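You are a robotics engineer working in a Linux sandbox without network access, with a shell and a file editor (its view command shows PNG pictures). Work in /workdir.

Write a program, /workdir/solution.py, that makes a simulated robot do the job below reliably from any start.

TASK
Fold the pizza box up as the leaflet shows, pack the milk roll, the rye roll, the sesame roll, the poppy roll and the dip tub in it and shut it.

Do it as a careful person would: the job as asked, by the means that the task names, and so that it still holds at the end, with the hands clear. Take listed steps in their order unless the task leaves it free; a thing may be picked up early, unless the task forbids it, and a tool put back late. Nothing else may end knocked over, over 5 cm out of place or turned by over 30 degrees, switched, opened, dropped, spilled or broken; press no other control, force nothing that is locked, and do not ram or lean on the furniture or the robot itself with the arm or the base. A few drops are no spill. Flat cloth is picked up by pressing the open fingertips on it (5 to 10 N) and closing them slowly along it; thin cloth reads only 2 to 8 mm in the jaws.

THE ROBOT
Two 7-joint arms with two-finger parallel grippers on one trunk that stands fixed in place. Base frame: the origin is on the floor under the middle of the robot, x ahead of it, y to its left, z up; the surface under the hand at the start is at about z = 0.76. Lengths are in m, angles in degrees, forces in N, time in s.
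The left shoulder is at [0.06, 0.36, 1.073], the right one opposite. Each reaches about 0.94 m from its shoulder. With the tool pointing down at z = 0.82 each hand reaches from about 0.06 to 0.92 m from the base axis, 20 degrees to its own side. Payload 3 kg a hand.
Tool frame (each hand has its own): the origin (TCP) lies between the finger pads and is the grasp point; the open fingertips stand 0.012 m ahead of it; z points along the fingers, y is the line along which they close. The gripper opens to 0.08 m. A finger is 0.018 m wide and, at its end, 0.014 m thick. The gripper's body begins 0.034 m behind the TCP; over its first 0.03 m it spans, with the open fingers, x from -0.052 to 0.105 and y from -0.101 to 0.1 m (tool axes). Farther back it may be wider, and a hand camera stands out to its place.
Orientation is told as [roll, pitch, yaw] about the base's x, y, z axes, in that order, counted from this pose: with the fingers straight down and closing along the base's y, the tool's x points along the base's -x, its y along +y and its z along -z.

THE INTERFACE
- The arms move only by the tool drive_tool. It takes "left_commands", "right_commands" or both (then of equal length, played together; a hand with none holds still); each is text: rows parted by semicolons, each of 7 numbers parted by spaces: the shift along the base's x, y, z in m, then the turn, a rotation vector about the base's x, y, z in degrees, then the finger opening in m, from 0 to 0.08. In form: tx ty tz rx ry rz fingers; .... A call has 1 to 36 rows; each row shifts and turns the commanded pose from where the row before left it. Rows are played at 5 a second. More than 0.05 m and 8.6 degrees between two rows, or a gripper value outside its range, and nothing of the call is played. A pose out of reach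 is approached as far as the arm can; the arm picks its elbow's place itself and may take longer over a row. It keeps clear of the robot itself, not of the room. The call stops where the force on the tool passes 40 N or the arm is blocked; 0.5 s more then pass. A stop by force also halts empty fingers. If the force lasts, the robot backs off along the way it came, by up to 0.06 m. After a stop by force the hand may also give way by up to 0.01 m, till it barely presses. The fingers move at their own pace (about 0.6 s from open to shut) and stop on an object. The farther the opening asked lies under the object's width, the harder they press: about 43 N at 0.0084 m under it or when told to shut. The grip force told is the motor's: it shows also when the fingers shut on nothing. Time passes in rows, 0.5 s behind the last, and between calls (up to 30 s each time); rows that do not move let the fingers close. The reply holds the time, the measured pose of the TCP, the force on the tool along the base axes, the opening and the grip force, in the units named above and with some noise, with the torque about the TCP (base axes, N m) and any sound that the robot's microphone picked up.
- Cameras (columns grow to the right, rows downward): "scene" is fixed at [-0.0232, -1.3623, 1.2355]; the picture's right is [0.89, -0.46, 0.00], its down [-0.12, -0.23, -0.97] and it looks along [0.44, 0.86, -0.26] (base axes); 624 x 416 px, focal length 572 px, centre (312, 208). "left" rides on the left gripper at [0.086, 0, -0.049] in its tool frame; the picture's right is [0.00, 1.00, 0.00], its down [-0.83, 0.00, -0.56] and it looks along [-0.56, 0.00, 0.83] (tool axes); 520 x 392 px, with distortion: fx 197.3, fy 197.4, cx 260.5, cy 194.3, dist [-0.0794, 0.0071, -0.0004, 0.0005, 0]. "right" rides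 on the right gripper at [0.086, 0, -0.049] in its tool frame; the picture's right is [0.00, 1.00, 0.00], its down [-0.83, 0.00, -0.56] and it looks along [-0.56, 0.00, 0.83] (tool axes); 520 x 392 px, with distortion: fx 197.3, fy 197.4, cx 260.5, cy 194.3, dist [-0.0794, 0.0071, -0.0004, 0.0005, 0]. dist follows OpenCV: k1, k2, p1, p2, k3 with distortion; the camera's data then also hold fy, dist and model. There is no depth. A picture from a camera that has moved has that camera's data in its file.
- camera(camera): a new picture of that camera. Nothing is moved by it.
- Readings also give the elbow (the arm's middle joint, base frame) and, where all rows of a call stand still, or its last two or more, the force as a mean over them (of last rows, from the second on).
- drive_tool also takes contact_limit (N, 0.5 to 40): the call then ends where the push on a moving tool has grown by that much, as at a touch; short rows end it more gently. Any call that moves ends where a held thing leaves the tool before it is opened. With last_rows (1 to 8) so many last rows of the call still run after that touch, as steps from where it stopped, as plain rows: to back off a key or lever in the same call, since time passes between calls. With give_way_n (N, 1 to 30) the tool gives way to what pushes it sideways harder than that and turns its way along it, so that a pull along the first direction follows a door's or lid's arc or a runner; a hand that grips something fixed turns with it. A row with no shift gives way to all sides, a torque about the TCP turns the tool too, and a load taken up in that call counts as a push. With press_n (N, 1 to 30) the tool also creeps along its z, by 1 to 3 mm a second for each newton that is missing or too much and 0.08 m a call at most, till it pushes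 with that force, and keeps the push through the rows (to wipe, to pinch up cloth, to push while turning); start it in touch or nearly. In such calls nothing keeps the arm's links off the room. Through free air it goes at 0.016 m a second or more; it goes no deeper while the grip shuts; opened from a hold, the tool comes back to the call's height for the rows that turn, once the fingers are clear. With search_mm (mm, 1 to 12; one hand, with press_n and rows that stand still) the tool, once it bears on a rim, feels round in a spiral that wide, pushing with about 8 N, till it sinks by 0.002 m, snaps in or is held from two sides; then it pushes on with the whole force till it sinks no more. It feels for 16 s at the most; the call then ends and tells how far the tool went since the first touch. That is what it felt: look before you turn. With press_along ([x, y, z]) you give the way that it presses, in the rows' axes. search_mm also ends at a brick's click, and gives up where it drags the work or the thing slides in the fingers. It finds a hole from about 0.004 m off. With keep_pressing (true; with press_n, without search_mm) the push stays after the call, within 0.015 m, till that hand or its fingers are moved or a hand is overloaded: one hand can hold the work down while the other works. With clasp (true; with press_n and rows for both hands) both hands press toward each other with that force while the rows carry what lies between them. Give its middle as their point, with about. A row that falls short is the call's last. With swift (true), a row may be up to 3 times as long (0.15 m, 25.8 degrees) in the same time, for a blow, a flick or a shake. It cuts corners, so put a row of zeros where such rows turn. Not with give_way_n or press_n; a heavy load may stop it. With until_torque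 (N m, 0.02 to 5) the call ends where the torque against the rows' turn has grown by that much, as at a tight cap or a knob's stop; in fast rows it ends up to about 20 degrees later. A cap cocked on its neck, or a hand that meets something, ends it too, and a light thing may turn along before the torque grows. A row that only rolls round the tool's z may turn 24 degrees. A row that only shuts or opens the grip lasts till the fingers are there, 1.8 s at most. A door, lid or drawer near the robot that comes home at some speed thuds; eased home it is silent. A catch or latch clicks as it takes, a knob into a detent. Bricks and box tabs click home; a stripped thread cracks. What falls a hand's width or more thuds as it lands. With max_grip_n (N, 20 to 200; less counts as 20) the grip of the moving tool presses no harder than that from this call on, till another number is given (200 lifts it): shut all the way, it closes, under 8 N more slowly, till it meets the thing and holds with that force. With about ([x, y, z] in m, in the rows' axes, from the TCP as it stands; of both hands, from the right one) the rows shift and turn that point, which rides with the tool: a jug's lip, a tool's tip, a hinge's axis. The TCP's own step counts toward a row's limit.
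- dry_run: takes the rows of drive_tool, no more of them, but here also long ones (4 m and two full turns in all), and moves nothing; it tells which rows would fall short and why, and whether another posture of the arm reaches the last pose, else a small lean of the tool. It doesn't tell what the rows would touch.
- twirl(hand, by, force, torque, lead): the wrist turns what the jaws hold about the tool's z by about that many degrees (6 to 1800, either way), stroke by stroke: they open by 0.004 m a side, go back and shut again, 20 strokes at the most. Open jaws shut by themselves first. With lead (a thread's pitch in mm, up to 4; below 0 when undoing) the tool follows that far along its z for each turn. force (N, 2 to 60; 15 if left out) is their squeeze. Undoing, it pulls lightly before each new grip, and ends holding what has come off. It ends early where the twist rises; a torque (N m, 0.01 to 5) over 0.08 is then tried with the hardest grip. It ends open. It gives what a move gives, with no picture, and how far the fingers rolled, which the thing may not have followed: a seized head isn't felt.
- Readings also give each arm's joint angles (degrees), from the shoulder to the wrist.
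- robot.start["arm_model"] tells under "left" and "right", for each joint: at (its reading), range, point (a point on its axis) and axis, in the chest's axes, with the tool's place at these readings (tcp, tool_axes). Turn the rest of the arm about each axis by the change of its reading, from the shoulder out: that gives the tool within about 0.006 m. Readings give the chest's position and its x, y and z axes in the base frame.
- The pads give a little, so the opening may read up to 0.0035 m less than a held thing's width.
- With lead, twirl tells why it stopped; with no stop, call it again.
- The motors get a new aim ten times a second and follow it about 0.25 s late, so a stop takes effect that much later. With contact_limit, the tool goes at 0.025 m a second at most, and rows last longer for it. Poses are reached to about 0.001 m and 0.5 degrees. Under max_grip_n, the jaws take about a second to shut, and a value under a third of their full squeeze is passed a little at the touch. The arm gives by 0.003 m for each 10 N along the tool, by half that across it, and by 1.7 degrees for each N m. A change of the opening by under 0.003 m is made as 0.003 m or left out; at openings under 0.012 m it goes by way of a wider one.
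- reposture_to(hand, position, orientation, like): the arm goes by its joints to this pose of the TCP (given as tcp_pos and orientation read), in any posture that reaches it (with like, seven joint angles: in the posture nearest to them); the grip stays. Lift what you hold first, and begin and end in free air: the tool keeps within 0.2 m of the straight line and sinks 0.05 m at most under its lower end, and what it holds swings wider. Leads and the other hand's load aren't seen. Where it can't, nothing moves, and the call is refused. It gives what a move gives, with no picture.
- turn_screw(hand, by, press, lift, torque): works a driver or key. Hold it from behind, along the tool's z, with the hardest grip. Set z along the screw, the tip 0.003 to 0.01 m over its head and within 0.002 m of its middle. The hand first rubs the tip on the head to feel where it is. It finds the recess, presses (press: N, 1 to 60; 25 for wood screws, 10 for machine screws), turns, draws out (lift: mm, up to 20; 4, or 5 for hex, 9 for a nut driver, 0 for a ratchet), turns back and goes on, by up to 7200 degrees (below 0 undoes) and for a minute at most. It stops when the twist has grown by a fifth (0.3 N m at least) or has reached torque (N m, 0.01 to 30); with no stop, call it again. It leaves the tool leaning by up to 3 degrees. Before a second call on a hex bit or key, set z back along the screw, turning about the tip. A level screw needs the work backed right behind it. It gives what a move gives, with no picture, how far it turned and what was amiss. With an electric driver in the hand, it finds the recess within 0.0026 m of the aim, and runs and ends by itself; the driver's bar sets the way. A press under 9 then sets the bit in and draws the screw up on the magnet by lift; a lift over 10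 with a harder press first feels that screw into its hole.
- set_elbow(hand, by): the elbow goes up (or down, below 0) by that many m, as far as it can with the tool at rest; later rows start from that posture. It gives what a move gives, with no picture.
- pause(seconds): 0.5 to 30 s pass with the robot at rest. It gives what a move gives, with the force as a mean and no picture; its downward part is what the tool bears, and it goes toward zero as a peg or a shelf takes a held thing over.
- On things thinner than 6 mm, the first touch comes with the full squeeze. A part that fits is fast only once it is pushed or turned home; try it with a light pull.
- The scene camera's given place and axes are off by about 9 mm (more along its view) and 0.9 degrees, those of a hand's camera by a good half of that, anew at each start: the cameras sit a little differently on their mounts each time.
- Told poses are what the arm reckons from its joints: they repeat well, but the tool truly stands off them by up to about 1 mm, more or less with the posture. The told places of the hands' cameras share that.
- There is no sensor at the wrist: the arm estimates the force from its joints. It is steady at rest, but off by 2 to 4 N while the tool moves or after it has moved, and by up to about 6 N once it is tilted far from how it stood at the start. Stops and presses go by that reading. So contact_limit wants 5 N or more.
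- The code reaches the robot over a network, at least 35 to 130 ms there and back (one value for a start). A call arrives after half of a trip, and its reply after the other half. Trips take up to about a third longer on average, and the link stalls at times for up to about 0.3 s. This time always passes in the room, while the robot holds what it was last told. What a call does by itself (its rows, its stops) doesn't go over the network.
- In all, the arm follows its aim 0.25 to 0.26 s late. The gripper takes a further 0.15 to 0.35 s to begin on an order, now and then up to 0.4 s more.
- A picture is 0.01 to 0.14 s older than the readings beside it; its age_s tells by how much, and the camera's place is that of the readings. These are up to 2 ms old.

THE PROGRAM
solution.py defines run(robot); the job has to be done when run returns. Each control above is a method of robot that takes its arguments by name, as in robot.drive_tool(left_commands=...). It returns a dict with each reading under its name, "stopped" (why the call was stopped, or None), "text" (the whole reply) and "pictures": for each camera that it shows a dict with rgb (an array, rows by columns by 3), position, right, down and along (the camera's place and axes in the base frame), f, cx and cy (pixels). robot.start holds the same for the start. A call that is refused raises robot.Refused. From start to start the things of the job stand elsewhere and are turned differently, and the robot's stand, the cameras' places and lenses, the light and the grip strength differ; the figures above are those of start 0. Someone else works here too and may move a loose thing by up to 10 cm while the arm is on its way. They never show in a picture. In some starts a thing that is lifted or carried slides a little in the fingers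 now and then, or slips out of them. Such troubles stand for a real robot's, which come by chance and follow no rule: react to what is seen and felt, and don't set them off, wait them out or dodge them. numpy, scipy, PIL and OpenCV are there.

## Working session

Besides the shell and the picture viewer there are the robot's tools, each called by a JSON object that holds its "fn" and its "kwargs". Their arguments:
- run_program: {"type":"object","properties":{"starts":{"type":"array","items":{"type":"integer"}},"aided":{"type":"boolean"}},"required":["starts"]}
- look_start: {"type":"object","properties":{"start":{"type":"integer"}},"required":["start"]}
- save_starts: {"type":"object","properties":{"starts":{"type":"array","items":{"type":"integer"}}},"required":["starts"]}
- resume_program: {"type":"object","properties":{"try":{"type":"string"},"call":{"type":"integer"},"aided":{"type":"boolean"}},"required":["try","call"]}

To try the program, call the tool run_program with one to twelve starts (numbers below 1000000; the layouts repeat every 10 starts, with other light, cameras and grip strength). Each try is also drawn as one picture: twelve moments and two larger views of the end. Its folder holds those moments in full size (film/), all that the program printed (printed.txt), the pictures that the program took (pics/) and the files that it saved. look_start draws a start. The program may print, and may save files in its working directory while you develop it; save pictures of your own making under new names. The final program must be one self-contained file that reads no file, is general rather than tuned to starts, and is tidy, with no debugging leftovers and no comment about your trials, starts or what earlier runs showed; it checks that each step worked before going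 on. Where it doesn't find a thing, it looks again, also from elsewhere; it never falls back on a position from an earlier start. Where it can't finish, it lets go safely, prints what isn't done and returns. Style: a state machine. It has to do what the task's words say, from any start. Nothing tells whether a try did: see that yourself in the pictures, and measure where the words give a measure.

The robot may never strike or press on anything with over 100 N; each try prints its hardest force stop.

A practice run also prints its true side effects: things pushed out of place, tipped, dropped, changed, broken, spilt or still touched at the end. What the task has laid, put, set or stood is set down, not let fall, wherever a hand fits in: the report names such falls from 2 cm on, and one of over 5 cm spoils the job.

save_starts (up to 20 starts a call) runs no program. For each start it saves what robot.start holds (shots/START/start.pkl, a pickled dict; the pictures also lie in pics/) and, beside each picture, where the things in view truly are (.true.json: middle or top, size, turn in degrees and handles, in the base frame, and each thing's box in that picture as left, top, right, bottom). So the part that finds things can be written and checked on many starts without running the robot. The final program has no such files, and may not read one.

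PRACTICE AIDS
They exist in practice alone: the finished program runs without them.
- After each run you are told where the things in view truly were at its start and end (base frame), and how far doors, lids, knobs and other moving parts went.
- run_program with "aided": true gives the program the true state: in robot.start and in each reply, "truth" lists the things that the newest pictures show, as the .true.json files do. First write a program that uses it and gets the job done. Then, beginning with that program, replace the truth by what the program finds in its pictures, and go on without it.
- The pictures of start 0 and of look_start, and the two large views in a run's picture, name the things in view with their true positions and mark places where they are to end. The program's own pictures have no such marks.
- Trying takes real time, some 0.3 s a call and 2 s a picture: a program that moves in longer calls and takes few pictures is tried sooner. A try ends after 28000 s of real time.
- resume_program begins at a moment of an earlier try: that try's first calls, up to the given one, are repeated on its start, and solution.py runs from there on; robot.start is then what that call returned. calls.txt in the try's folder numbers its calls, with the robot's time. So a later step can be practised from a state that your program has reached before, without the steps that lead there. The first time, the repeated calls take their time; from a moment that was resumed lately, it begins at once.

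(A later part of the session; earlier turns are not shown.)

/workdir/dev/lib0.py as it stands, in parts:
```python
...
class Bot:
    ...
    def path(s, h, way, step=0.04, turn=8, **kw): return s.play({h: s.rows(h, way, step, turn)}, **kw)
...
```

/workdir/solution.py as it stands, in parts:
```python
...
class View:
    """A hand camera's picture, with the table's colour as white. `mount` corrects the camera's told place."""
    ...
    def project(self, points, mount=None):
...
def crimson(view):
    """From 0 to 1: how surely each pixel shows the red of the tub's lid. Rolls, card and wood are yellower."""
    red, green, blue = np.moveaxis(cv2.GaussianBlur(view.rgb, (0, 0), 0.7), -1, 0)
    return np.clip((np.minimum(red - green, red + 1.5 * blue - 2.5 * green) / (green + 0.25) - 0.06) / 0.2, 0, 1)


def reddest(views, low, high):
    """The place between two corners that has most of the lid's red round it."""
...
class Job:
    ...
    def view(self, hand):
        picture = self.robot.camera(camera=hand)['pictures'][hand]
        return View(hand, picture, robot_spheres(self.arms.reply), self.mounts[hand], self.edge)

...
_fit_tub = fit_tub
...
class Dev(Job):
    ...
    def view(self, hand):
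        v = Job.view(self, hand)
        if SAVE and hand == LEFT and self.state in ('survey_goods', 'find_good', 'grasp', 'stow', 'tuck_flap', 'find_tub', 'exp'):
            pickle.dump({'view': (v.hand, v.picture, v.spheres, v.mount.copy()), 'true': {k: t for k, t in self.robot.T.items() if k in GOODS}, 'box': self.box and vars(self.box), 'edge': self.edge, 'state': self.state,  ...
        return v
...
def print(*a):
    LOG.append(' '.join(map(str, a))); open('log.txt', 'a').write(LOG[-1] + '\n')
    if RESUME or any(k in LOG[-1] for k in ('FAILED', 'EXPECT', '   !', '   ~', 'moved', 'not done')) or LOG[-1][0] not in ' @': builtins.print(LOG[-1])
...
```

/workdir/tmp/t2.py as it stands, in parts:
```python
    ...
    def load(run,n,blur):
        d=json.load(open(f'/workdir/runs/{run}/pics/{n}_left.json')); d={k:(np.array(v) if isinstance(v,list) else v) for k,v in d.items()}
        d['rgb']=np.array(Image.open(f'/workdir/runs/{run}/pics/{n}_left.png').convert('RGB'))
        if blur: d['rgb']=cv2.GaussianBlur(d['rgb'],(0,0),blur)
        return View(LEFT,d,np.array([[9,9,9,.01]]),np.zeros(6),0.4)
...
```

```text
truly, parts that move: pizza box right side turns from 90 (shut) to 0 (open) degrees: 0 at the start, 0 to 155.5 on the way, 89.8 at the end; pizza box front wall turns from 90 (shut) to 0 (open) degrees: -0 at the start, -0.6 to 90.5 on the way, 89.5 at the end; pizza box right front ear turns from 90 (shut) to 0 (open) degrees: -0 at the start, -52.9 to 162.5 on the way, 89.6 at the end; pizza box wall top turns from 90 (shut) to 0 (open) degrees: -0 at the start, -0 to 97 on the way, 87.6 at the end; pizza box back wall turns from 90 (shut) to 0 (open) degrees: -0 at the start, -2.1 to 90.5 on the way, 87.6 at the end; pizza box right back ear turns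 from 90 (shut) to 0 (open) degrees: 0 at the start, -60.5 to 161.6 on the way, 89.5 at the end; pizza box inner wall turns from 90 (shut) to 0 (open) degrees: 0 at the start, 0 to 111.9 on the way, 91.6 at the end; pizza box left side turns from 90 (shut) to 0 (open) degrees: 0 at the start, -0.1 to 156.4 on the way, 90 at the end
   ! result 459 True [-27.  49.  16.] tilt 0
   ! drop at [-12.  66.]
   ! fell inside 474 False [-13.  44.  27.] tilt 76
   ! tub 497 at [ 0.498 -0.141  0.785] tilt 74 heading -87 err [-0.  1. -2.] tilt 76
   ! tub grasp yaw -65 lean 0 tilt -73 clear 5.1 skew -0.36
   ! tub 523 at [0.521 0.014 0.79 ] tilt 74 heading 41 err [-1.  0. -2.] tilt 76
   ! tub grasp yaw -140 lean 15 tilt 59 clear 42.4 skew -0.01
   ! tub 549 at [0.522 0.039 0.781] tilt 1 heading -126 err [ 0.  1. -0.] tilt 0
   ! result 573 True [-29.  48.  16.] tilt 0
   ! drop at [-9. 72.]
   ! fell inside 588 False [-14.  70.  27.] tilt 76
   moved dip tub [15. 22.] -0.007 hand z 0.125
   ! tub 611 at [ 0.496 -0.115  0.786] tilt 74 heading -90 err [-1.  1. -1.] tilt 76
   ! tub grasp yaw 90 lean 0 tilt 74 clear 9.9 skew 0.00
   ! tub 637 at [0.521 0.036 0.781] tilt 1 heading 166 err [0. 1. 0.] tilt 0
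   moved dip tub [22. 21.] 0.008 hand z 0.05
   moved dip tub [22. 21.] 0.008 hand z 0.09
   ! result 669 True [-28.  48.  16.] tilt 0
   ! drop at [-6. 65.]
   ! fell inside 684 False [-7. 61. 16.] tilt 0
   moved dip tub [21. 13.] 0.003 hand z 0.125
   ! tub 694 at [ 0.505 -0.125  0.776] tilt 2 heading 147 err [ 1. -0.  0.] tilt 0
   ! tub grasp yaw -80 lean 0 tilt 1 clear 8.6 skew -0.02
   ! tub 720 at [0.517 0.026 0.781] tilt 1 heading -174 err [0. 0. 0.] tilt 0
   ! result 744 True [-30.  47.  16.] tilt 0
   ! drop at [25. 87.]
   ! fell inside 759 False [22. 75. 29.] tilt 89
   moved dip tub [52. 28.] -0.007 hand z 0.125
   ! tub 782 at [ 0.534 -0.11   0.788] tilt 87 heading -91 err [ 1.  1. -1.] tilt 89
   ! tub grasp yaw 90 lean 0 tilt 87 clear 6.6 skew 0.02
   ! tub 808 at [0.527 0.036 0.78 ] tilt 2 heading -112 err [ 0.  1. -1.] tilt 0
   ! result 832 True [-28.  47.  16.] tilt 0

start 7908: the program ran to its end; ended at 1342 s after 812 calls; force stops 0; side effects: none; picture: runs/154_start7908/film.png
truly, at the start (base frame, m): pizza box middle [0.614, -0.148, 0.761], turned -175.0 degrees; milk roll middle [0.479, 0.215, 0.782], turned -83.0 degrees; pizza box inside top [0.614, -0.15, 0.763], turned -175.0 degrees; rye roll middle [0.49, 0.132, 0.781], turned -58.0 degrees; sesame roll middle [0.564, 0.226, 0.781], turned -33.0 degrees; poppy roll middle [0.575, 0.143, 0.781], turned -8.0 degrees; dip tub middle [0.668, 0.147, 0.773], turned -91.0 degrees; pizza box right front ear middle [0.486, -0.036, 0.761], turned to -0.0 degrees (shut 90.0, open 0.0); pizza box right side middle [0.496, -0.158, 0.761], turned to 0.0 degrees (shut 90.0, open 0.0); pizza box front wall middle [0.603, -0.025, 0.761], turned to -0.0 degrees (shut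 90.0, open 0.0); pizza box wall top middle [0.601, 0.004, 0.761], turned to -0.0 degrees (shut 90.0, open 0.0); pizza box inner wall middle [0.599, 0.034, 0.761], turned to -0.0 degrees (shut 90.0, open 0.0); bread board middle [0.527, 0.179, 0.764], turned -83.0 degrees; pizza box right back ear middle [0.506, -0.28, 0.761], turned to 0.0 degrees (shut 90.0, open 0.0); pizza box back wall middle [0.624, -0.271, 0.761], turned to -0.0 degrees (shut 90.0, open 0.0); pizza box left front ear middle [0.721, -0.017, 0.761], turned to -0.0 degrees (shut 90.0, open 0.0)
truly, at the end (base frame, m): pizza box wall top middle [0.518, -0.009, 0.815], turned to 88.5 degrees (shut 90.0, open 0.0); pizza box lid middle [0.517, -0.11, 0.814], turned to 92.6 degrees (shut 90.0, open 0.0); pizza box lid flap middle [0.518, -0.018, 0.792], turned to 87.2 degrees (shut 90.0, open 0.0); pizza box inner wall middle [0.518, -0.013, 0.789], turned to 90.7 degrees (shut 90.0, open 0.0); pizza box front wall middle [0.518, -0.006, 0.788], turned to 89.5 degrees (shut 90.0, open 0.0); pizza box right lid wing middle [0.431, -0.106, 0.793], turned to 92.1 degrees (shut 90.0, open 0.0); pizza box right side middle [0.426, -0.103, 0.788], turned to 89.8 degrees (shut 90.0, open 0.0); pizza box left side middle [0.609, -0.103, 0.788], turned to 90.1 degrees (shut 90.0, open 0.0); pizza box back wall middle [0.517, -0.201, 0.788], turned to 87.6 degrees (shut 90.0, open 0.0); bread board middle [0.527, 0.18, 0.764], turned -83.0 degrees
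truly, parts that move: pizza box right front ear turns from 90 (shut) to 0 (open) degrees: -0 at the start, -52.9 to 162.2 on the way, 89.6 at the end; pizza box right side turns from 90 (shut) to 0 (open) degrees: 0 at the start, 0 to 155.5 on the way, 89.8 at the end; pizza box front wall turns from 90 (shut) to 0 (open) degrees: -0 at the start, -0.2 to 90.5 on the way, 89.5 at the end; pizza box wall top turns from 90 (shut) to 0 (open) degrees: -0 at the start, -0 to 97.1 on the way, 88.5 at the end; pizza box inner wall turns from 90 (shut) to 0 (open) degrees: -0 at the start, -0 to 112 on the way, 90.7 at the end; pizza box right back ear turns from 90 (shut) to 0 (open) degrees: 0 at the start, -60.3 to 162.5 on the way, 89.5 at the end; pizza box back wall turns from 90 (shut) to 0 (open) degrees: -0 at the start, -0.1 to 90.5 on the way, 87.6 at the end; pizza box left front ear turns from 90 (shut) to 0 (open) degrees: -0 at the start, -63.7 to 162.4 on the way, 89.6 at the end
   moved rye roll [17. 25.] 0.008 hand z 0.12
   ! result 435 True [-27.  48.  16.] tilt 0
   ! drop at [12. 82.]
   ! fell inside 450 False [12. 70. 26.] tilt 76
   moved dip tub [39. 22.] -0.007 hand z 0.125
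   ! tub 473 at [ 0.521 -0.034  0.784] tilt 74 heading -89 err [-0.  2. -2.] tilt 76
   ! tub grasp yaw 90 lean 0 tilt 74 clear 3.2 skew -0.01
   ! 483 turn_tub stopped in row 13 (left hand): the held thing left the tool; the commanded pose is now the
   ! tub 511 at [0.534 0.203 0.78 ] tilt 1 heading 144 err [ 0.  1. -1.] tilt 0
   ! result 535 True [-24.  50.  16.] tilt 0
   ! drop at [-18.  58.]
   ! fell inside 550 False [-17.  58.  16.] tilt 0
   ! tub 560 at [ 0.493 -0.048  0.776] tilt 4 heading 134 err [ 1. -0. -0.] tilt 0
   ! tub grasp yaw -75 lean 0 tilt 3 clear 7.0 skew -0.03
   ! tub 586 at [0.533 0.185 0.779] tilt 2 heading -147 err [ 1.  1. -2.] tilt 0
   ! result 610 True [-24.  50.  16.] tilt 0
   ! drop at [-12.  60.]
   ! fell inside 625 False [-10.  61.  16.] tilt 0
   ! tub 635 at [ 0.499 -0.045  0.778] tilt 2 heading -78 err [-0.  0.  2.] tilt 0
   ! tub grasp yaw -80 lean 0 tilt -2 clear 8.9 skew 0.00
   ! 645 turn_tub stopped in row 10 (left hand): the held thing left the tool; the commanded pose is now the
   ! tub 673 at [0.502 0.027 0.774] tilt 2 heading -160 err [0. 1. 1.] tilt 0
   ! result 695 True [-25.  49.  16.] tilt 0
   ! drop at [ 2. 88.]
   ! fell inside 710 False [ 2. 75. 29.] tilt 88
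   moved dip tub [27. 26.] -0.008 hand z 0.125
   ! tub 733 at [ 0.51  -0.03   0.787] tilt 86 heading -90 err [-1.  1. -2.] tilt 88
   ! tub grasp yaw 90 lean 0 tilt 86 clear 7.8 skew -0.00
   ! tub 759 at [0.541 0.205 0.779] tilt 1 heading 179 err [ 1.  1. -2.] tilt 0
   ! result 783 True [-25.  50.  16.] tilt 0

start 6009: the program ran to its end; ended at 1303 s after 805 calls; force stops 0; side effects: none; picture: runs/154_start6009/film.png
truly, at the start (base frame, m): pizza box middle [0.676, -0.15, 0.761], turned -165.0 degrees; milk roll middle [0.584, 0.204, 0.782], turned -92.0 degrees; pizza box inside top [0.676, -0.152, 0.763], turned -165.0 degrees; rye roll middle [0.581, 0.12, 0.781], turned -67.0 degrees; sesame roll middle [0.67, 0.201, 0.781], turned -42.0 degrees; poppy roll middle [0.667, 0.117, 0.781], turned -17.0 degrees; dip tub middle [0.766, 0.131, 0.773], turned -91.0 degrees; pizza box right side middle [0.562, -0.182, 0.761], turned to 0.0 degrees (shut 90.0, open 0.0); pizza box right front ear middle [0.529, -0.064, 0.761], turned to -0.0 degrees (shut 90.0, open 0.0); pizza box right back ear middle [0.594, -0.3, 0.761], turned to 0.0 degrees (shut 90.0, open 0.0); pizza box front wall middle [0.643, -0.032, 0.761], turned to -0.0 degrees (shut 90.0, open 0.0); pizza box back wall middle [0.708, -0.269, 0.761], turned to -0.0 degrees (shut 90.0, open 0.0); pizza box wall top middle [0.635, -0.003, 0.761], turned to -0.0 degrees (shut 90.0, open 0.0); pizza box inner wall middle [0.627, 0.026, 0.761], turned to -0.0 degrees (shut 90.0, open 0.0); bread board middle [0.626, 0.161, 0.764], turned -92.0 degrees; pizza box right lid wing middle [0.637, -0.415, 0.761], turned to 0.0 degrees (shut 90.0, open 0.0)
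truly, at the end (base frame, m): pizza box wall top middle [0.617, -0.009, 0.815], turned to 88.3 degrees (shut 90.0, open 0.0); pizza box lid middle [0.617, -0.11, 0.814], turned to 92.9 degrees (shut 90.0, open 0.0); pizza box lid flap middle [0.617, -0.017, 0.791], turned to 86.9 degrees (shut 90.0, open 0.0); pizza box inner wall middle [0.617, -0.013, 0.789], turned to 90.9 degrees (shut 90.0, open 0.0); pizza box front wall middle [0.617, -0.006, 0.788], turned to 89.5 degrees (shut 90.0, open 0.0); pizza box right side middle [0.525, -0.102, 0.788], turned to 89.4 degrees (shut 90.0, open 0.0); pizza box left side middle [0.708, -0.102, 0.788], turned to 90.0 degrees (shut 90.0, open 0.0); pizza box back wall middle [0.617, -0.2, 0.788], turned to 87.7 degrees (shut 90.0, open 0.0); bread board middle [0.626, 0.161, 0.764], turned -92.0 degrees
truly, parts that move: pizza box right side turns from 90 (shut) to 0 (open) degrees: 0 at the start, 0 to 155.4 on the way, 89.4 at the end; pizza box right front ear turns from 90 (shut) to 0 (open) degrees: -0 at the start, -52.7 to 160.9 on the way, 89.6 at the end; pizza box right back ear turns from 90 (shut) to 0 (open) degrees: 0 at the start, -60 to 161.5 on the way, 89.5 at the end; pizza box front wall turns from 90 (shut) to 0 (open) degrees: -0 at the start, -0.2 to 90.5 on the way, 89.5 at the end; pizza box back wall turns from 90 (shut) to 0 (open) degrees: -0 at the start, -0.1 to 90.5 on the way, 87.7 at the end; pizza box wall top turns from 90 (shut) to 0 (open) degrees: -0 at the start, -0 to 97.9 on the way, 88.3 at the end; pizza box inner wall turns from 90 (shut) to 0 (open) degrees: -0 at the start, -0 to 110.3 on the way, 90.9 at the end; pizza box right lid wing turns from 90 (shut) to 0 (open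) degrees: 0 at the start, 0 to 172 on the way, 92.1 at the end
   ! result 458 True [-27.  50.  16.] tilt 0
   ! drop at [-18.  64.]
   ! fell inside 473 False [-17.  61.  16.] tilt 0
   ! tub 483 at [ 0.594 -0.042  0.776] tilt 0 heading 67 err [1. 1. 0.] tilt 0
   ! tub grasp yaw -100 lean 0 tilt 0 clear 7.3 skew 0.00
   ! tub 509 at [0.638 0.16  0.779] tilt 1 heading 32 err [ 2.  1. -2.] tilt 0
   ! result 531 True [-26.  50.  16.] tilt 0
   ! drop at [-5. 69.]
   ! fell inside 546 False [-5. 69. 27.] tilt 76
   moved dip tub [21. 19.] -0.013 hand z 0.125
   ! tub 569 at [ 0.606 -0.033  0.785] tilt 74 heading -90 err [ 1.  2. -2.] tilt 76
   ! tub grasp yaw 90 lean 0 tilt 74 clear 5.9 skew 0.00
   ! tub 595 at [0.639 0.167 0.781] tilt 1 heading 13 err [ 1.  1. -0.] tilt 0
   ! result 617 True [-25.  51.  16.] tilt 0
   ! drop at [13. 90.]
   ! fell inside 632 False [14. 74. 29.] tilt 85
   moved dip tub [39. 23.] -0.008 hand z 0.125
   ! tub 655 at [ 0.626 -0.029  0.788] tilt 83 heading -91 err [ 2.  1. -1.] tilt 85
   ! tub grasp yaw 90 lean 0 tilt 83 clear 6.2 skew 0.01
   ! tub 681 at [0.643 0.171 0.779] tilt 1 heading 91 err [ 2.  0. -2.] tilt 0
   ! result 703 True [-25.  50.  16.] tilt 0
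   ! drop at [-15.  58.]
   ! fell inside 718 False [-14.  58.  16.] tilt 0
   ! tub 728 at [ 0.597 -0.046  0.777] tilt 2 heading 77 err [1. 0. 1.] tilt 0
   ! tub grasp yaw -105 lean 0 tilt 2 clear 5.8 skew -0.00
   ! tub 754 at [0.637 0.157 0.78 ] tilt 1 heading -101 err [ 1.  1. -1.] tilt 0
   ! result 776 True [-25.  51.  16.] tilt 0

start 3036: the program ran to its end; ended at 1386 s after 819 calls; force stops 0; side effects: none; picture: runs/154_start3036/film.png
truly, at the start (base frame, m): pizza box middle [0.552, -0.188, 0.761], turned 150.0 degrees; milk roll middle [0.435, 0.242, 0.782], turned -88.0 degrees; pizza box inside top [0.551, -0.189, 0.763], turned 150.0 degrees; rye roll middle [0.439, 0.158, 0.781], turned -63.0 degrees; sesame roll middle [0.521, 0.245, 0.781], turned -38.0 degrees; poppy roll middle [0.525, 0.162, 0.781], turned -13.0 degrees; dip tub middle [0.625, 0.14, 0.773], turned -90.0 degrees; pizza box left side middle [0.655, -0.246, 0.761], turned to 0.0 degrees (shut 90.0, open 0.0); pizza box leaflet middle [0.78, 0.26, 0.893], turned -75.0 degrees; pizza box left back ear middle [0.594, -0.352, 0.761], turned to 0.0 degrees (shut 90.0, open 0.0); bread board middle [0.48, 0.202, 0.764], turned -88.0 degrees; pizza box back wall middle [0.491, -0.295, 0.761], turned to -0.0 degrees (shut 90.0, open 0.0); pizza box left front ear middle [0.715, -0.139, 0.761], turned to -0.0 degrees (shut 90.0, open 0.0); pizza box front wall middle [0.613, -0.08, 0.761], turned to -0.0 degrees (shut 90.0, open 0.0); pizza box left lid wing middle [0.525, -0.454, 0.761], turned to 0.0 degrees (shut 90.0, open 0.0); pizza box wall top middle [0.628, -0.054, 0.761], turned to -0.0 degrees (shut 90.0, open 0.0)
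truly, at the end (base frame, m): pizza box wall top middle [0.507, -0.011, 0.815], turned to 88.6 degrees (shut 90.0, open 0.0); pizza box lid middle [0.507, -0.111, 0.813], turned to 93.1 degrees (shut 90.0, open 0.0); pizza box lid flap middle [0.507, -0.019, 0.79], turned to 86.6 degrees (shut 90.0, open 0.0); pizza box inner wall middle [0.507, -0.015, 0.789], turned to 90.6 degrees (shut 90.0, open 0.0); pizza box front wall middle [0.507, -0.008, 0.788], turned to 89.5 degrees (shut 90.0, open 0.0); pizza box right lid wing middle [0.42, -0.108, 0.792], turned to 91.7 degrees (shut 90.0, open 0.0); pizza box right side middle [0.415, -0.104, 0.788], turned to 89.6 degrees (shut 90.0, open 0.0); pizza box left lid wing middle [0.593, -0.108, 0.792], turned to 91.5 degrees (shut 90.0, open 0.0); pizza box left side middle [0.598, -0.105, 0.788], turned to 89.9 degrees (shut 90.0, open 0.0); pizza box back wall middle [0.506, -0.202, 0.788], turned to 87.7 degrees (shut 90.0, open 0.0); bread board middle [0.48, 0.202, 0.764], turned -88.0 degrees; pizza box leaflet middle [0.78, 0.26, 0.893], turned -75.0 degrees
truly, parts that move: pizza box left side turns from 90 (shut) to 0 (open) degrees: 0 at the start, -0.1 to 156.5 on the way, 89.9 at the end; pizza box left back ear turns from 90 (shut) to 0 (open) degrees: 0 at the start, -55.4 to 162.7 on the way, 89.5 at the end; pizza box back wall turns from 90 (shut) to 0 (open) degrees: -0 at the start, -1.8 to 90.5 on the way, 87.7 at the end; pizza box left front ear turns from 90 (shut) to 0 (open) degrees: -0 at the start, -63.7 to 163.6 on the way, 89.6 at the end; pizza box front wall turns from 90 (shut) to 0 (open) degrees: -0 at the start, -0.3 to 90.5 on the way, 89.5 at the end; pizza box left lid wing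 turns from 90 (shut) to 0 (open) degrees: 0 at the start, 0 to 172 on the way, 91.5 at the end; pizza box wall top turns from 90 (shut) to 0 (open) degrees: -0 at the start, -0 to 96.6 on the way, 88.6 at the end; pizza box right side turns from 90 (shut) to 0 (open) degrees: 0 at the start, 0 to 155.3 on the way, 89.6 at the end
   ! result 455 True [-26.  48.  16.] tilt 0
   ! drop at [-19.  59.]
   ! fell inside 470 False [-20.  58.  16.] tilt 0
   ! tub 480 at [ 0.481 -0.049  0.775] tilt 2 heading 138 err [ 0. -1. -1.] tilt 0
   ! tub grasp yaw -75 lean 0 tilt 1 clear 7.4 skew -0.02
   ! tub 506 at [0.484 0.193 0.779] tilt 3 heading -147 err [ 1. -0. -2.] tilt 0
   ! result 530 True [-26.  49.  16.] tilt 0
   ! drop at [12. 88.]
   ! fell inside 545 False [12. 75. 29.] tilt 87
   moved dip tub [38. 26.] -0.006 hand z 0.125
   ! tub 568 at [ 0.513 -0.03   0.786] tilt 86 heading -90 err [-0.  1. -3.] tilt 87
   ! tub grasp yaw 90 lean 0 tilt 86 clear 7.8 skew -0.00
   ! tub 594 at [0.485 0.211 0.779] tilt 2 heading -102 err [ 0. -0. -2.] tilt 0
   ! result 618 True [-26.  49.  16.] tilt 0
   ! drop at [-8. 74.]
   ! fell inside 633 False [-7. 68. 27.] tilt 76
   moved dip tub [19. 19.] -0.013 hand z 0.125
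   ! tub 656 at [ 0.493 -0.038  0.784] tilt 74 heading -89 err [-1.  0. -3.] tilt 76
   ! tub grasp yaw 90 lean 0 tilt 74 clear 5.1 skew -0.01
   ! tub 682 at [0.488 0.21  0.779] tilt 2 heading -121 err [ 1.  1. -2.] tilt 0
   ! result 704 True [-25.  47.  16.] tilt 0
   ! drop at [-0. 86.]
   ! fell inside 719 False [ 0. 75. 29.] tilt 87
   moved dip tub [25. 28.] -0.006 hand z 0.125
   ! tub 742 at [ 0.501 -0.03   0.787] tilt 85 heading -90 err [-0.  1. -2.] tilt 87
   ! tub grasp yaw 90 lean 0 tilt 85 clear 8.4 skew -0.00
   ! tub 768 at [0.484 0.203 0.779] tilt 2 heading -171 err [ 0. -1. -2.] tilt 0
   ! result 790 True [-25.  49.  16.] tilt 0

start 3067: the program ran to its end; ended at 1418 s after 879 calls; force stops 0; side effects: none; picture: runs/154_start3067/film.png
truly, at the start (base frame, m): pizza box middle [0.586, -0.151, 0.761], turned -171.0 degrees; milk roll middle [0.487, 0.222, 0.782], turned -90.0 degrees; pizza box inside top [0.587, -0.153, 0.763], turned -171.0 degrees; rye roll middle [0.487, 0.138, 0.781], turned -65.0 degrees; sesame roll middle [0.573, 0.222, 0.781], turned -40.0 degrees; poppy roll middle [0.573, 0.138, 0.781], turned -15.0 degrees; dip tub middle [0.667, 0.129, 0.773], turned -85.0 degrees; pizza box leaflet middle [0.819, 0.258, 0.893], turned -80.0 degrees; bread board middle [0.53, 0.18, 0.764], turned -90.0 degrees; pizza box back wall middle [0.606, -0.273, 0.761], turned to -0.0 degrees (shut 90.0, open 0.0); pizza box right side middle [0.47, -0.17, 0.761], turned to 0.0 degrees (shut 90.0, open 0.0); pizza box right back ear middle [0.49, -0.291, 0.761], turned to 0.0 degrees (shut 90.0, open 0.0); pizza box left side middle [0.703, -0.132, 0.761], turned to 0.0 degrees (shut 90.0, open 0.0);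 pizza box front wall middle [0.566, -0.029, 0.761], turned to -0.0 degrees (shut 90.0, open 0.0); pizza box left back ear middle [0.723, -0.253, 0.761], turned to 0.0 degrees (shut 90.0, open 0.0); pizza box right front ear middle [0.45, -0.05, 0.761], turned to -0.0 degrees (shut 90.0, open 0.0)
truly, at the end (base frame, m): dip tub middle [0.532, 0.183, 0.781], turned -27.0 degrees; pizza box wall top middle [0.517, -0.01, 0.815], turned to 87.6 degrees (shut 90.0, open 0.0); pizza box lid middle [0.517, -0.111, 0.814], turned to 92.7 degrees (shut 90.0, open 0.0); pizza box lid flap middle [0.517, -0.019, 0.791], turned to 87.1 degrees (shut 90.0, open 0.0); pizza box inner wall middle [0.517, -0.014, 0.789], turned to 91.6 degrees (shut 90.0, open 0.0); pizza box front wall middle [0.517, -0.007, 0.788], turned to 89.5 degrees (shut 90.0, open 0.0); pizza box right lid wing middle [0.43, -0.107, 0.793], turned to 91.3 degrees (shut 90.0, open 0.0); pizza box right side middle [0.425, -0.103, 0.788], turned to 89.7 degrees (shut 90.0, open 0.0); pizza box left side middle [0.608, -0.104, 0.788], turned to 89.9 degrees (shut 90.0, open 0.0); pizza box back wall middle [0.516, -0.202, 0.788], turned to 87.6 degrees (shut 90.0, open 0.0); bread board middle [0.53, 0.18, 0.764], turned -90.0 degrees
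truly, parts that move: pizza box back wall turns from 90 (shut) to 0 (open) degrees: -0 at the start, -0.1 to 90.5 on the way, 87.6 at the end; pizza box right side turns from 90 (shut) to 0 (open) degrees: 0 at the start, 0 to 155.4 on the way, 89.7 at the end; pizza box right back ear turns from 90 (shut) to 0 (open) degrees: 0 at the start, -59.8 to 161.6 on the way, 89.5 at the end; pizza box left side turns from 90 (shut) to 0 (open) degrees: 0 at the start, -0.1 to 156.8 on the way, 89.9 at the end; pizza box front wall turns from 90 (shut) to 0 (open) degrees: -0 at the start, -0.5 to 90.5 on the way, 89.5 at the end; pizza box left back ear turns from 90 (shut) to 0 (open) degrees: 0 at the start, -55.8 to 162 on the way, 89.5 at the end; pizza box right front ear turns from 90 (shut) to 0 (open) degrees: -0 at the start, -52.7 to 162.3 on the way, 89.6 at the end; pizza box inner wall turns from 90 (shut) to 0 (open) degrees: -0 at the start, -0 to 110.8 on the way, 91.6 at the end
   ! result 443 True [-26.  49.  16.] tilt 0
   ! drop at [-8. 75.]
   ! fell inside 458 False [-12.  68.  27.] tilt 76
   moved dip tub [14. 19.] -0.012 hand z 0.125
   ! tub 481 at [ 0.496 -0.036  0.785] tilt 74 heading -87 err [-0.  1. -2.] tilt 76
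   ! tub grasp yaw 90 lean 0 tilt 74 clear 7.0 skew -0.04
   ! tub 507 at [0.534 0.193 0.779] tilt 1 heading -172 err [-0. -1. -2.] tilt 0
   ! result 531 True [-27.  49.  16.] tilt 0
   ! drop at [-0. 83.]
   ! fell inside 546 False [ 0. 70. 26.] tilt 76
   moved dip tub [27. 21.] -0.013 hand z 0.125
   ! tub 569 at [ 0.506 -0.035  0.784] tilt 75 heading -90 err [-2.  0. -2.] tilt 76
   ! tub grasp yaw 90 lean 0 tilt 75 clear 2.9 skew 0.00
   ! 579 turn_tub stopped in row 11 (left hand): the held thing left the tool; the commanded pose is now the
   ! tub 607 at [0.505 0.109 0.782] tilt 172 heading -79 err [-2. -0.  1.] tilt 180
   ! tub grasp yaw -80 lean 15 tilt 173 clear 79.1 skew 0.00
   ! 644 turn_tub stopped in row 6 (left hand): the held thing left the tool; the commanded pose is now the 
find_tub: the views of the dip tub do not agree
find_tub: the views of the dip tub do not agree
find_tub: the views of the dip tub do not agree
find_tub: the views of the dip tub do not agree
find_tub: the views of the dip tub do not agree
find_tub: the views of the dip tub do not agree
find_tub: the views of the dip tub do not agree
find_tub: the views of the dip tub do not agree
Not done: packing the dip tub, shutting the box
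   ! result 848 False [ 24. 288.  21.] tilt 180
   ! result 850 False [ 24. 288.  21.] tilt 180
   ! refused 876 press_lid reposture_to right it found no way there; nothing moved [[-8.8, 28.7, 57.1, 110.1, -28.9, 57.1, -28.4], [-4.4, -8.6, 5.2, 144.7, 1.0, 44.0, -89.8]]

start 3023: the program ran to its end; ended at 1400 s after 881 calls; force stops 0; side effects: none; picture: runs/154_start3023/film.png
truly, at the start (base frame, m): pizza box middle [0.608, -0.288, 0.761], turned -171.0 degrees; milk roll middle [0.47, 0.145, 0.782], turned -77.0 degrees; pizza box inside top [0.608, -0.29, 0.763], turned -171.0 degrees; rye roll middle [0.488, 0.063, 0.781], turned -52.0 degrees; sesame roll middle [0.554, 0.164, 0.781], turned -27.0 degrees; poppy roll middle [0.572, 0.082, 0.781], turned -2.0 degrees; dip tub middle [0.671, 0.062, 0.773], turned -99.0 degrees; bread board middle [0.521, 0.114, 0.764], turned -77.0 degrees; pizza box leaflet middle [0.83, 0.16, 0.893], turned -75.0 degrees; pizza box front wall middle [0.588, -0.166, 0.761], turned to -0.0 degrees (shut 90.0, open 0.0); pizza box wall top middle [0.583, -0.137, 0.761], turned to -0.0 degrees (shut 90.0, open 0.0); pizza box right front ear middle [0.472, -0.186, 0.761], turned to -0.0 degrees (shut 90.0, open 0.0); pizza box right side middle [0.491, -0.307, 0.761], turned to 0.0 degrees (shut 90.0, open 0.0); pizza box inner wall middle [0.579, -0.108, 0.761], turned to -0.0 degrees (shut 90.0, open 0.0); pizza box left front ear middle [0.705, -0.148, 0.761], turned to -0.0 degrees (shut 90.0, open 0.0); pizza box left side middle [0.725, -0.269, 0.761], turned to 0.0 degrees (shut 90.0, open 0.0)
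truly, at the end (base frame, m): pizza box wall top middle [0.517, -0.02, 0.815], turned to 88.1 degrees (shut 90.0, open 0.0); pizza box lid middle [0.516, -0.121, 0.814], turned to 92.8 degrees (shut 90.0, open 0.0); pizza box lid flap middle [0.517, -0.029, 0.791], turned to 86.9 degrees (shut 90.0, open 0.0); pizza box inner wall middle [0.517, -0.024, 0.789], turned to 91.1 degrees (shut 90.0, open 0.0); pizza box front wall middle [0.517, -0.017, 0.788], turned to 89.5 degrees (shut 90.0, open 0.0); pizza box left lid wing middle [0.603, -0.118, 0.793], turned to 92.0 degrees (shut 90.0, open 0.0); pizza box right side middle [0.425, -0.114, 0.788], turned to 89.8 degrees (shut 90.0, open 0.0); pizza box left side middle [0.608, -0.114, 0.788], turned to 90.2 degrees (shut 90.0, open 0.0); pizza box back wall middle [0.516, -0.212, 0.788], turned to 87.6 degrees (shut 90.0, open 0.0); bread board middle [0.521, 0.114, 0.764], turned -77.0 degrees; pizza box leaflet middle [0.83, 0.16, 0.893], turned -75.0 degrees
truly, parts that move: pizza box front wall turns from 90 (shut) to 0 (open) degrees: -0 at the start, -0.4 to 90.5 on the way, 89.5 at the end; pizza box wall top turns from 90 (shut) to 0 (open) degrees: -0 at the start, -0 to 97.3 on the way, 88.1 at the end; pizza box right front ear turns from 90 (shut) to 0 (open) degrees: -0 at the start, -52.8 to 162.7 on the way, 89.6 at the end; pizza box right side turns from 90 (shut) to 0 (open) degrees: 0 at the start, 0 to 155.4 on the way, 89.8 at the end; pizza box inner wall turns from 90 (shut) to 0 (open) degrees: -0 at the start, -0 to 112.7 on the way, 91.1 at the end; pizza box left front ear turns from 90 (shut) to 0 (open) degrees: -0 at the start, -64.3 to 162.6 on the way, 89.6 at the end; pizza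 box left side turns from 90 (shut) to 0 (open) degrees: 0 at the start, -0.1 to 156.6 on the way, 90.2 at the end; pizza box back wall turns from 90 (shut) to 0 (open) degrees: -0 at the start, -1.9 to 90.5 on the way, 87.6 at the end
   ! refused 9 survey reposture_to right it found no way there; nothing moved [[14.9, -22.2, 6.3, 135.6, 2.5, 66.5, 19.6], [-8.7, 9.9, -0.2, 124.6, 0.0, 45.6, -98.9]]
survey: it found no way there; nothing moved
   ! result 453 True [-26.  51.  16.] tilt 0
   ! drop at [-15.  63.]
   ! fell inside 468 False [-17.  62.  16.] tilt 0
   ! tub 478 at [ 0.496 -0.055  0.775] tilt 5 heading 147 err [ 2. -2. -1.] tilt 0
   ! tub grasp yaw -80 lean 0 tilt 4 clear 8.1 skew -0.07
   ! tub 504 at [0.528 0.108 0.78 ] tilt 2 heading -171 err [ 2. -0. -1.] tilt 0
   ! result 526 True [-27.  50.  16.] tilt 0
   ! drop at [-4. 69.]
   ! fell inside 541 False [-4. 65. 27.] tilt 76
   moved dip tub [23. 15.] -0.011 hand z 0.125
   ! tub 564 at [ 0.507 -0.05   0.784] tilt 74 heading -94 err [ 0.  0. -3.] tilt 76
   ! tub grasp yaw 90 lean 0 tilt 74 clear 1.0 skew 0.07
   ! tub 590 at [0.535 0.12  0.778] tilt 4 heading -172 err [ 3. -0. -3.] tilt 0
   ! result 612 True [-29.  48.  16.] tilt 0
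   ! drop at [-10.  76.]
   ! fell inside 627 False [-12.  71.  27.] tilt 76
   moved dip tub [17. 23.] -0.013 hand z 0.125
   ! tub 650 at [ 0.5   -0.044  0.784] tilt 75 heading -91 err [ 1.  0. -3.] tilt 76
   ! tub grasp yaw 90 lean 0 tilt 75 clear 9.8 skew 0.01
   ! 660 turn_tub stopped in row 9 (left hand): the held thing left the tool; the commanded pose is now the 
   ! tub 688 at [0.535 0.181 0.78 ] tilt 166 heading 122 err [ 2. -1. -1.] tilt 180
   ! tub grasp yaw -60 lean 15 tilt 151 clear 102.9 skew -0.01
   ! 705 find_tub stopped in row 2 (left hand): the held thing left the tool; the commanded pose is now the 
   ! tub 729 at [0.524 0.123 0.788] tilt 74 heading -121 err [ 2. -0. -3.] tilt 76
   ! tub grasp yaw 60 lean 15 tilt 59 clear 22.0 skew 0.02
   ! tub 755 at [0.535 0.124 0.779] tilt 2 heading -156 err [ 2.  0. -2.] tilt 0
   ! result 777 True [-26.  49.  16.] tilt 0
   ! drop at [-2. 69.]
   ! fell inside 793 False [ 4. 59. 16.] tilt 0
   moved dip tub [30. 10.] 0.003 hand z 0.125
   ! tub 803 at [ 0.516 -0.056  0.776] tilt 3 heading -133 err [ 1. -0.  0.] tilt 0
   ! tub grasp yaw -85 lean 0 tilt -2 clear 5.2 skew -0.03
   ! tub 829 at [0.53  0.11  0.779] tilt 3 heading -173 err [ 3. -0. -2.] tilt 0
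   ! result 851 True [-26.  50.  16.] tilt 0
```

```bash
cd /workdir; sed -n '/^@607/,/^@70[0-9]/p' runs/154_start3067/log.txt | cut -c1-170 | head -30; ls runs/154_start3067/goods6[4-9]*; cat > tmp/t7.py <<'E'
import sys, pickle, glob, re, numpy as np, cv2
sys.path.insert(0,'/workdir')
import solution as S
from PIL import Image
d=sys.argv[1]; Gs=[pickle.load(open(f'runs/{d}/goods{int(n):03d}.pkl','rb')) for n in sys.argv[2:]]
views=[S.View(*G['view'],G['edge']) for G in Gs]; t=[G['true'][S.TUB] for G in Gs if S.TUB in G['true']][-1]; c=np.array(t['centre']); print(c,t['tilt'])
rows=[]
for v in views:
    x,y=v.project(c[None])[0].astype(int); im=v.picture['rgb']; cr=S.crimson(v)
    x,y=np.clip(x,60,460),np.clip(y,60,332)
    a=im[y-60:y+60,x-60:x+60]; b=np.repeat((255*cr[y-60:y+60,x-60:x+60]).astype(np.uint8)[...,None],3,2)
    rows.append(cv2.resize(np.vstack([a,b]),None,fx=2.5,fy=2.5,interpolation=cv2.INTER_NEAREST))
Image.fromarray(np.hstack(rows)).save('tmp/v.png')
E
```

```text
runs/154_start3067/goods649.pkl
runs/154_start3067/goods651.pkl
runs/154_start3067/goods653.pkl
runs/154_start3067/goods655.pkl
runs/154_start3067/goods661.pkl
runs/154_start3067/goods664.pkl
runs/154_start3067/goods666.pkl
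runs/154_start3067/goods668.pkl
runs/154_start3067/goods670.pkl
runs/154_start3067/goods672.pkl
runs/154_start3067/goods674.pkl
runs/154_start3067/goods676.pkl
runs/154_start3067/goods678.pkl
runs/154_start3067/goods680.pkl
runs/154_start3067/goods682.pkl
runs/154_start3067/goods688.pkl
runs/154_start3067/goods691.pkl
runs/154_start3067/goods693.pkl
runs/154_start3067/goods695.pkl
runs/154_start3067/goods697.pkl
runs/154_start3067/goods699.pkl
```

```bash
cd /workdir && python tmp/t7.py 154_start3067 649 651 653 655; sed -n '/tub 607/,$p' runs/154_start3067/log.txt | cut -c1-170 | head -30
```

```text
[0.532 0.183 0.781] 180
   ! tub 607 at [0.505 0.109 0.782] tilt 172 heading -79 err [-2. -0.  1.] tilt 180
   ! tub grasp yaw -80 lean 15 tilt 173 clear 79.1 skew 0.00
   feel 50.5 50.9/0.0 50.9/0.0 50.9/0.0 50.9/0.0 50.9/0.0 50.9/0.0 = 0.00
   feel 48.9 49.0/0.1 49.0/0.0 49.0/0.1 49.0/0.0 49.0/0.0 49.0/0.1 = 0.05
   feel 47.3 47.1/1.4 47.1/1.1 47.1/0.9 47.1/0.8 47.1/1.0 47.1/1.3 = 1.00
   feel 45.7 46.4/17.8 46.4/17.6 46.4/17.5 46.4/17.3 46.4/17.7 46.4/17.7 = 17.55
@636 turn_tub
   feel 45.7 46.4/17.9 46.4/17.6 46.4/17.6 46.4/18.1 46.4/17.5 46.4/17.6 = 17.70
   ! 644 turn_tub stopped in row 6 (left hand): the held thing left the tool; the commanded pose is now the 
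@647 find_tub
find_tub: the views of the dip tub do not agree
   look 662 (0.509 -0.104 0.0) err -1.2 -0.4 -0.2 269/321 | bw 22/? flap 51/49 wn 110/92 wf 92/92
@662 find_tub
find_tub: the views of the dip tub do not agree
   look 689 (0.509 -0.104 0.0) err -0.9 -0.1 -0.1 271/329 | bw 22/? flap 52/49 wn 114/92 wf 92/92
@689 find_tub
find_tub: the views of the dip tub do not agree
   look 716 (0.509 -0.104 0.0) err -1.3 -0.3 -0.1 272/325 | bw 22/? flap 51/49 wn 114/92 wf 92/92
@716 find_tub
find_tub: the views of the dip tub do not agree
   look 743 (0.509 -0.104 0.0) err -1.3 -0.4 -0.1 270/325 | bw 22/? flap 52/49 wn 114/92 wf 92/92
@743 find_tub
find_tub: the views of the dip tub do not agree
   look 770 (0.509 -0.104 0.0) err -1.2 -0.4 -0.1 271/328 | bw 22/? flap 52/49 wn 115/92 wf 92/92
@770 find_tub
find_tub: the views of the dip tub do not agree
   look 797 (0.509 -0.104 0.0) err -1.3 -0.4 -0.1 270/326 | bw 22/? flap 52/49 wn 114/92 wf 92/92
@797 find_tub
find_tub: the views of the dip tub do not agree
   look 824 (0.509 -0.104 0.0) err -1.1 -0.6 -0.1 271/328 | bw 22/? flap 52/49 wn 114/92 wf 92/92
```

View /workdir/tmp/v.png

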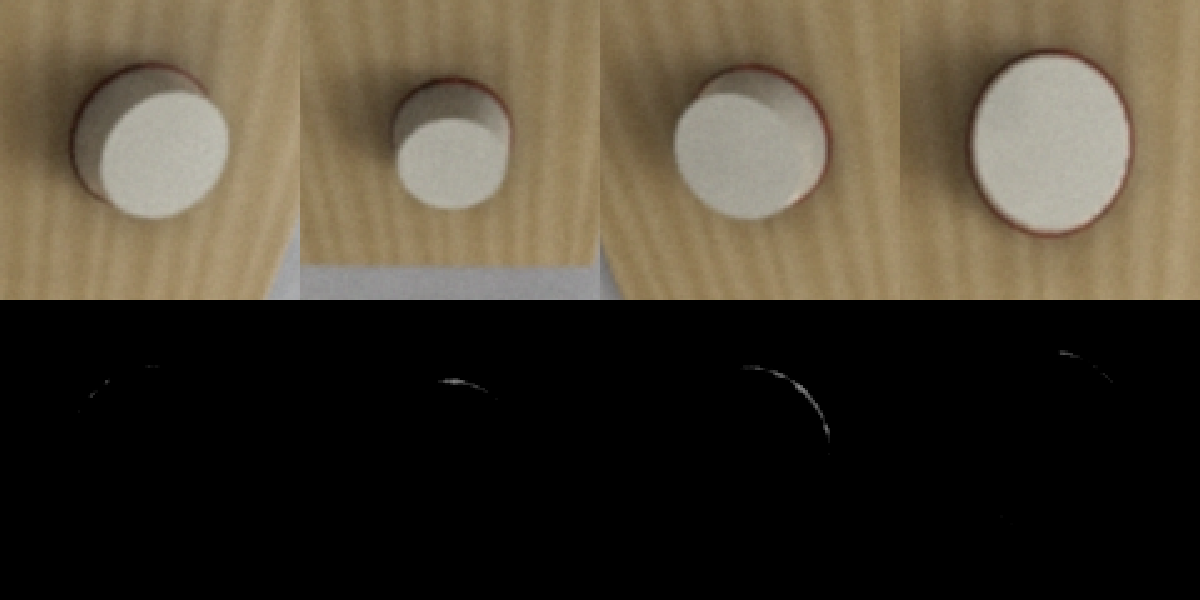

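```bash
cd /workdir && nproc && cat > tmp/t8.py <<'E'
import sys, pickle, glob, re, numpy as np, cv2, multiprocessing as M, os
os.environ['OMP_NUM_THREADS']='1'
sys.path.insert(0,'/workdir')
import solution as S
cv2.setNumThreads(1)
num=lambda f:int(re.findall(r'(\d+)\.pkl',f)[0])
def groups():
    out=[]
    for d in sorted(glob.glob('runs/15[2-9]_*')):
        if not os.path.exists(d+'/log.txt'): continue
        fs=sorted(glob.glob(d+'/goods*.pkl'),key=num)
        ns=[int(m[1]) for l in open(d+'/log.txt') for m in [re.match(r'   ! tub (\d+) at',l)] if m]
        if d.endswith('154_start3067'): ns+=[655,682,709]
        for n in ns: out.append([f for f in fs if num(f)<=n][-4:])
    return out
def make(k,off,scale,blur,soft=0.25):
    def crimson(view):
        r,g,b=np.moveaxis(cv2.GaussianBlur(view.rgb,(0,0),blur),-1,0)
        return np.clip((np.minimum(r-g,r-g-k*(g-b))/(g+soft)-off)/scale,0,1)
    return crimson
def tophat(k,off,scale,blur,w):
    def crimson(view):
        r,g,b=np.moveaxis(cv2.GaussianBlur(view.rgb,(0,0),blur),-1,0)
        base=np.minimum(r-g,r-g-k*(g-b))/(g+0.25)
        ridge=cv2.morphologyEx((r-g)/(g+0.25),cv2.MORPH_TOPHAT,np.ones((7,7),np.uint8))
        return np.clip((base+w*ridge-off)/scale,0,1)
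    return crimson
V=eval(sys.argv[1])
def one(fs):
    Gs=[pickle.load(open(f,'rb')) for f in fs]
    views=[S.View(*G['view'],G['edge']) for G in Gs]; ts=[G['true'][S.TUB] for G in Gs if S.TUB in G['true']]
    if not ts: return None
    t=ts[-1]; near=np.array(t['centre']); res=[]
    for v in V:
        S.crimson=v
        try:
            lid,way=S._fit_tub(views,S.reddest(views,near[:2]-0.08,near[:2]+0.08))
            res.append((np.linalg.norm(1000*(lid-0.0115*way-t['centre'])),abs(np.degrees(np.arccos(way[2]))-t['tilt'])))
        except S.Failed: res.append((99,99))
    return fs[-1][5:],t['tilt'],res
if __name__=='__main__':
    G=groups()
    if len(sys.argv)>2:
        keep=[]
        for i,fs in enumerate(G):
            t=pickle.load(open(fs[-1],'rb'))['true'].get(S.TUB)
            if not t or t['tilt']>120 or i%int(sys.argv[2])==0: keep.append(fs)
        G=keep
    with M.Pool(os.cpu_count()) as p: R=[r for r in p.map(one,G,1) if r]
    for lo,hi in ((0,20),(20,120),(120,181)):
        A=np.array([r[2] for r in R if lo<=r[1]<hi]); print(lo,hi,len(A))
        for i in range(len(V)): print('   v%d pos med %.1f max %.1f  tilt med %.1f max %.1f  bad %d'%(i,np.median(A[:,i,0]),A[:,i,0].max(),np.median(A[:,i,1]),A[:,i,1].max(),((A[:,i,0]>5.5)|(A[:,i,1]>11)).sum()))
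    for r in R:
        if any(a>5.5 or b>11 for a,b in r[2]): print(r[0],r[1],' '.join('%.0f/%.0f'%x for x in r[2]))
E
time python tmp/t8.py "[make(1.5,0.06,0.2,0.7),make(1.5,0.04,0.15,0.4),make(1.0,0.09,0.15,0.5),make(0.7,0.14,0.12,0.5),tophat(1.0,0.14,0.2,0.6,1.0),tophat(1.5,0.08,0.2,0.6,1.5)]" 4
```

```text
2
0 20 19
   v0 pos med 2.6 max 3.6  tilt med 1.6 max 4.6  bad 0
   v1 pos med 2.5 max 3.8  tilt med 2.7 max 5.7  bad 0
   v2 pos med 2.5 max 3.5  tilt med 3.6 max 5.9  bad 0
   v3 pos med 2.5 max 3.9  tilt med 3.7 max 6.4  bad 0
   v4 pos med 2.5 max 3.9  tilt med 4.1 max 7.9  bad 0
   v5 pos med 2.3 max 4.2  tilt med 4.3 max 8.3  bad 0
20 120 12
   v0 pos med 2.4 max 3.9  tilt med 1.9 max 2.4  bad 0
   v1 pos med 2.4 max 3.7  tilt med 2.5 max 3.2  bad 0
   v2 pos med 2.5 max 3.7  tilt med 2.2 max 3.4  bad 0
   v3 pos med 2.1 max 3.5  tilt med 2.2 max 3.2  bad 0
   v4 pos med 2.4 max 3.6  tilt med 2.5 max 3.3  bad 0
   v5 pos med 2.6 max 3.6  tilt med 2.5 max 3.6  bad 0
120 181 17
   v0 pos med 2.3 max 99.0  tilt med 7.6 max 99.0  bad 6
   v1 pos med 1.9 max 5.1  tilt med 6.8 max 17.2  bad 4
   v2 pos med 2.4 max 5.5  tilt med 6.0 max 15.0  bad 5
   v3 pos med 2.9 max 6.7  tilt med 6.5 max 13.7  bad 6
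   v4 pos med 3.6 max 5.1  tilt med 8.2 max 15.5  bad 8
   v5 pos med 3.1 max 4.9  tilt med 9.4 max 15.6  bad 8
152_start3090/goods643.pkl 180 1/8 4/15 4/15 4/14 4/15 4/16
152_start3090/goods683.pkl 180 2/10 2/8 3/14 4/12 4/12 4/14
152_start3090/goods811.pkl 180 5/12 5/13 5/13 5/13 5/14 4/15
152_start3090/goods849.pkl 180 5/13 5/13 5/13 5/13 5/15 4/15
152_start7342/goods477.pkl 180 1/2 1/6 2/6 1/5 4/14 5/13
154_start3023/goods688.pkl 180 4/16 4/17 5/12 5/12 5/14 5/15
154_start3067/goods607.pkl 180 3/8 1/10 1/9 3/9 4/12 4/13
154_start3067/goods655.pkl 180 99/99 2/7 2/9 2/7 4/14 4/14
154_start3067/goods682.pkl 180 99/99 1/5 3/1 7/8 1/8 1/9
154_start3067/goods709.pkl 180 99/99 5/2 5/1 5/2 4/4 3/9
real	2m41.172s
user	4m31.088s
sys	0m41.650s
```

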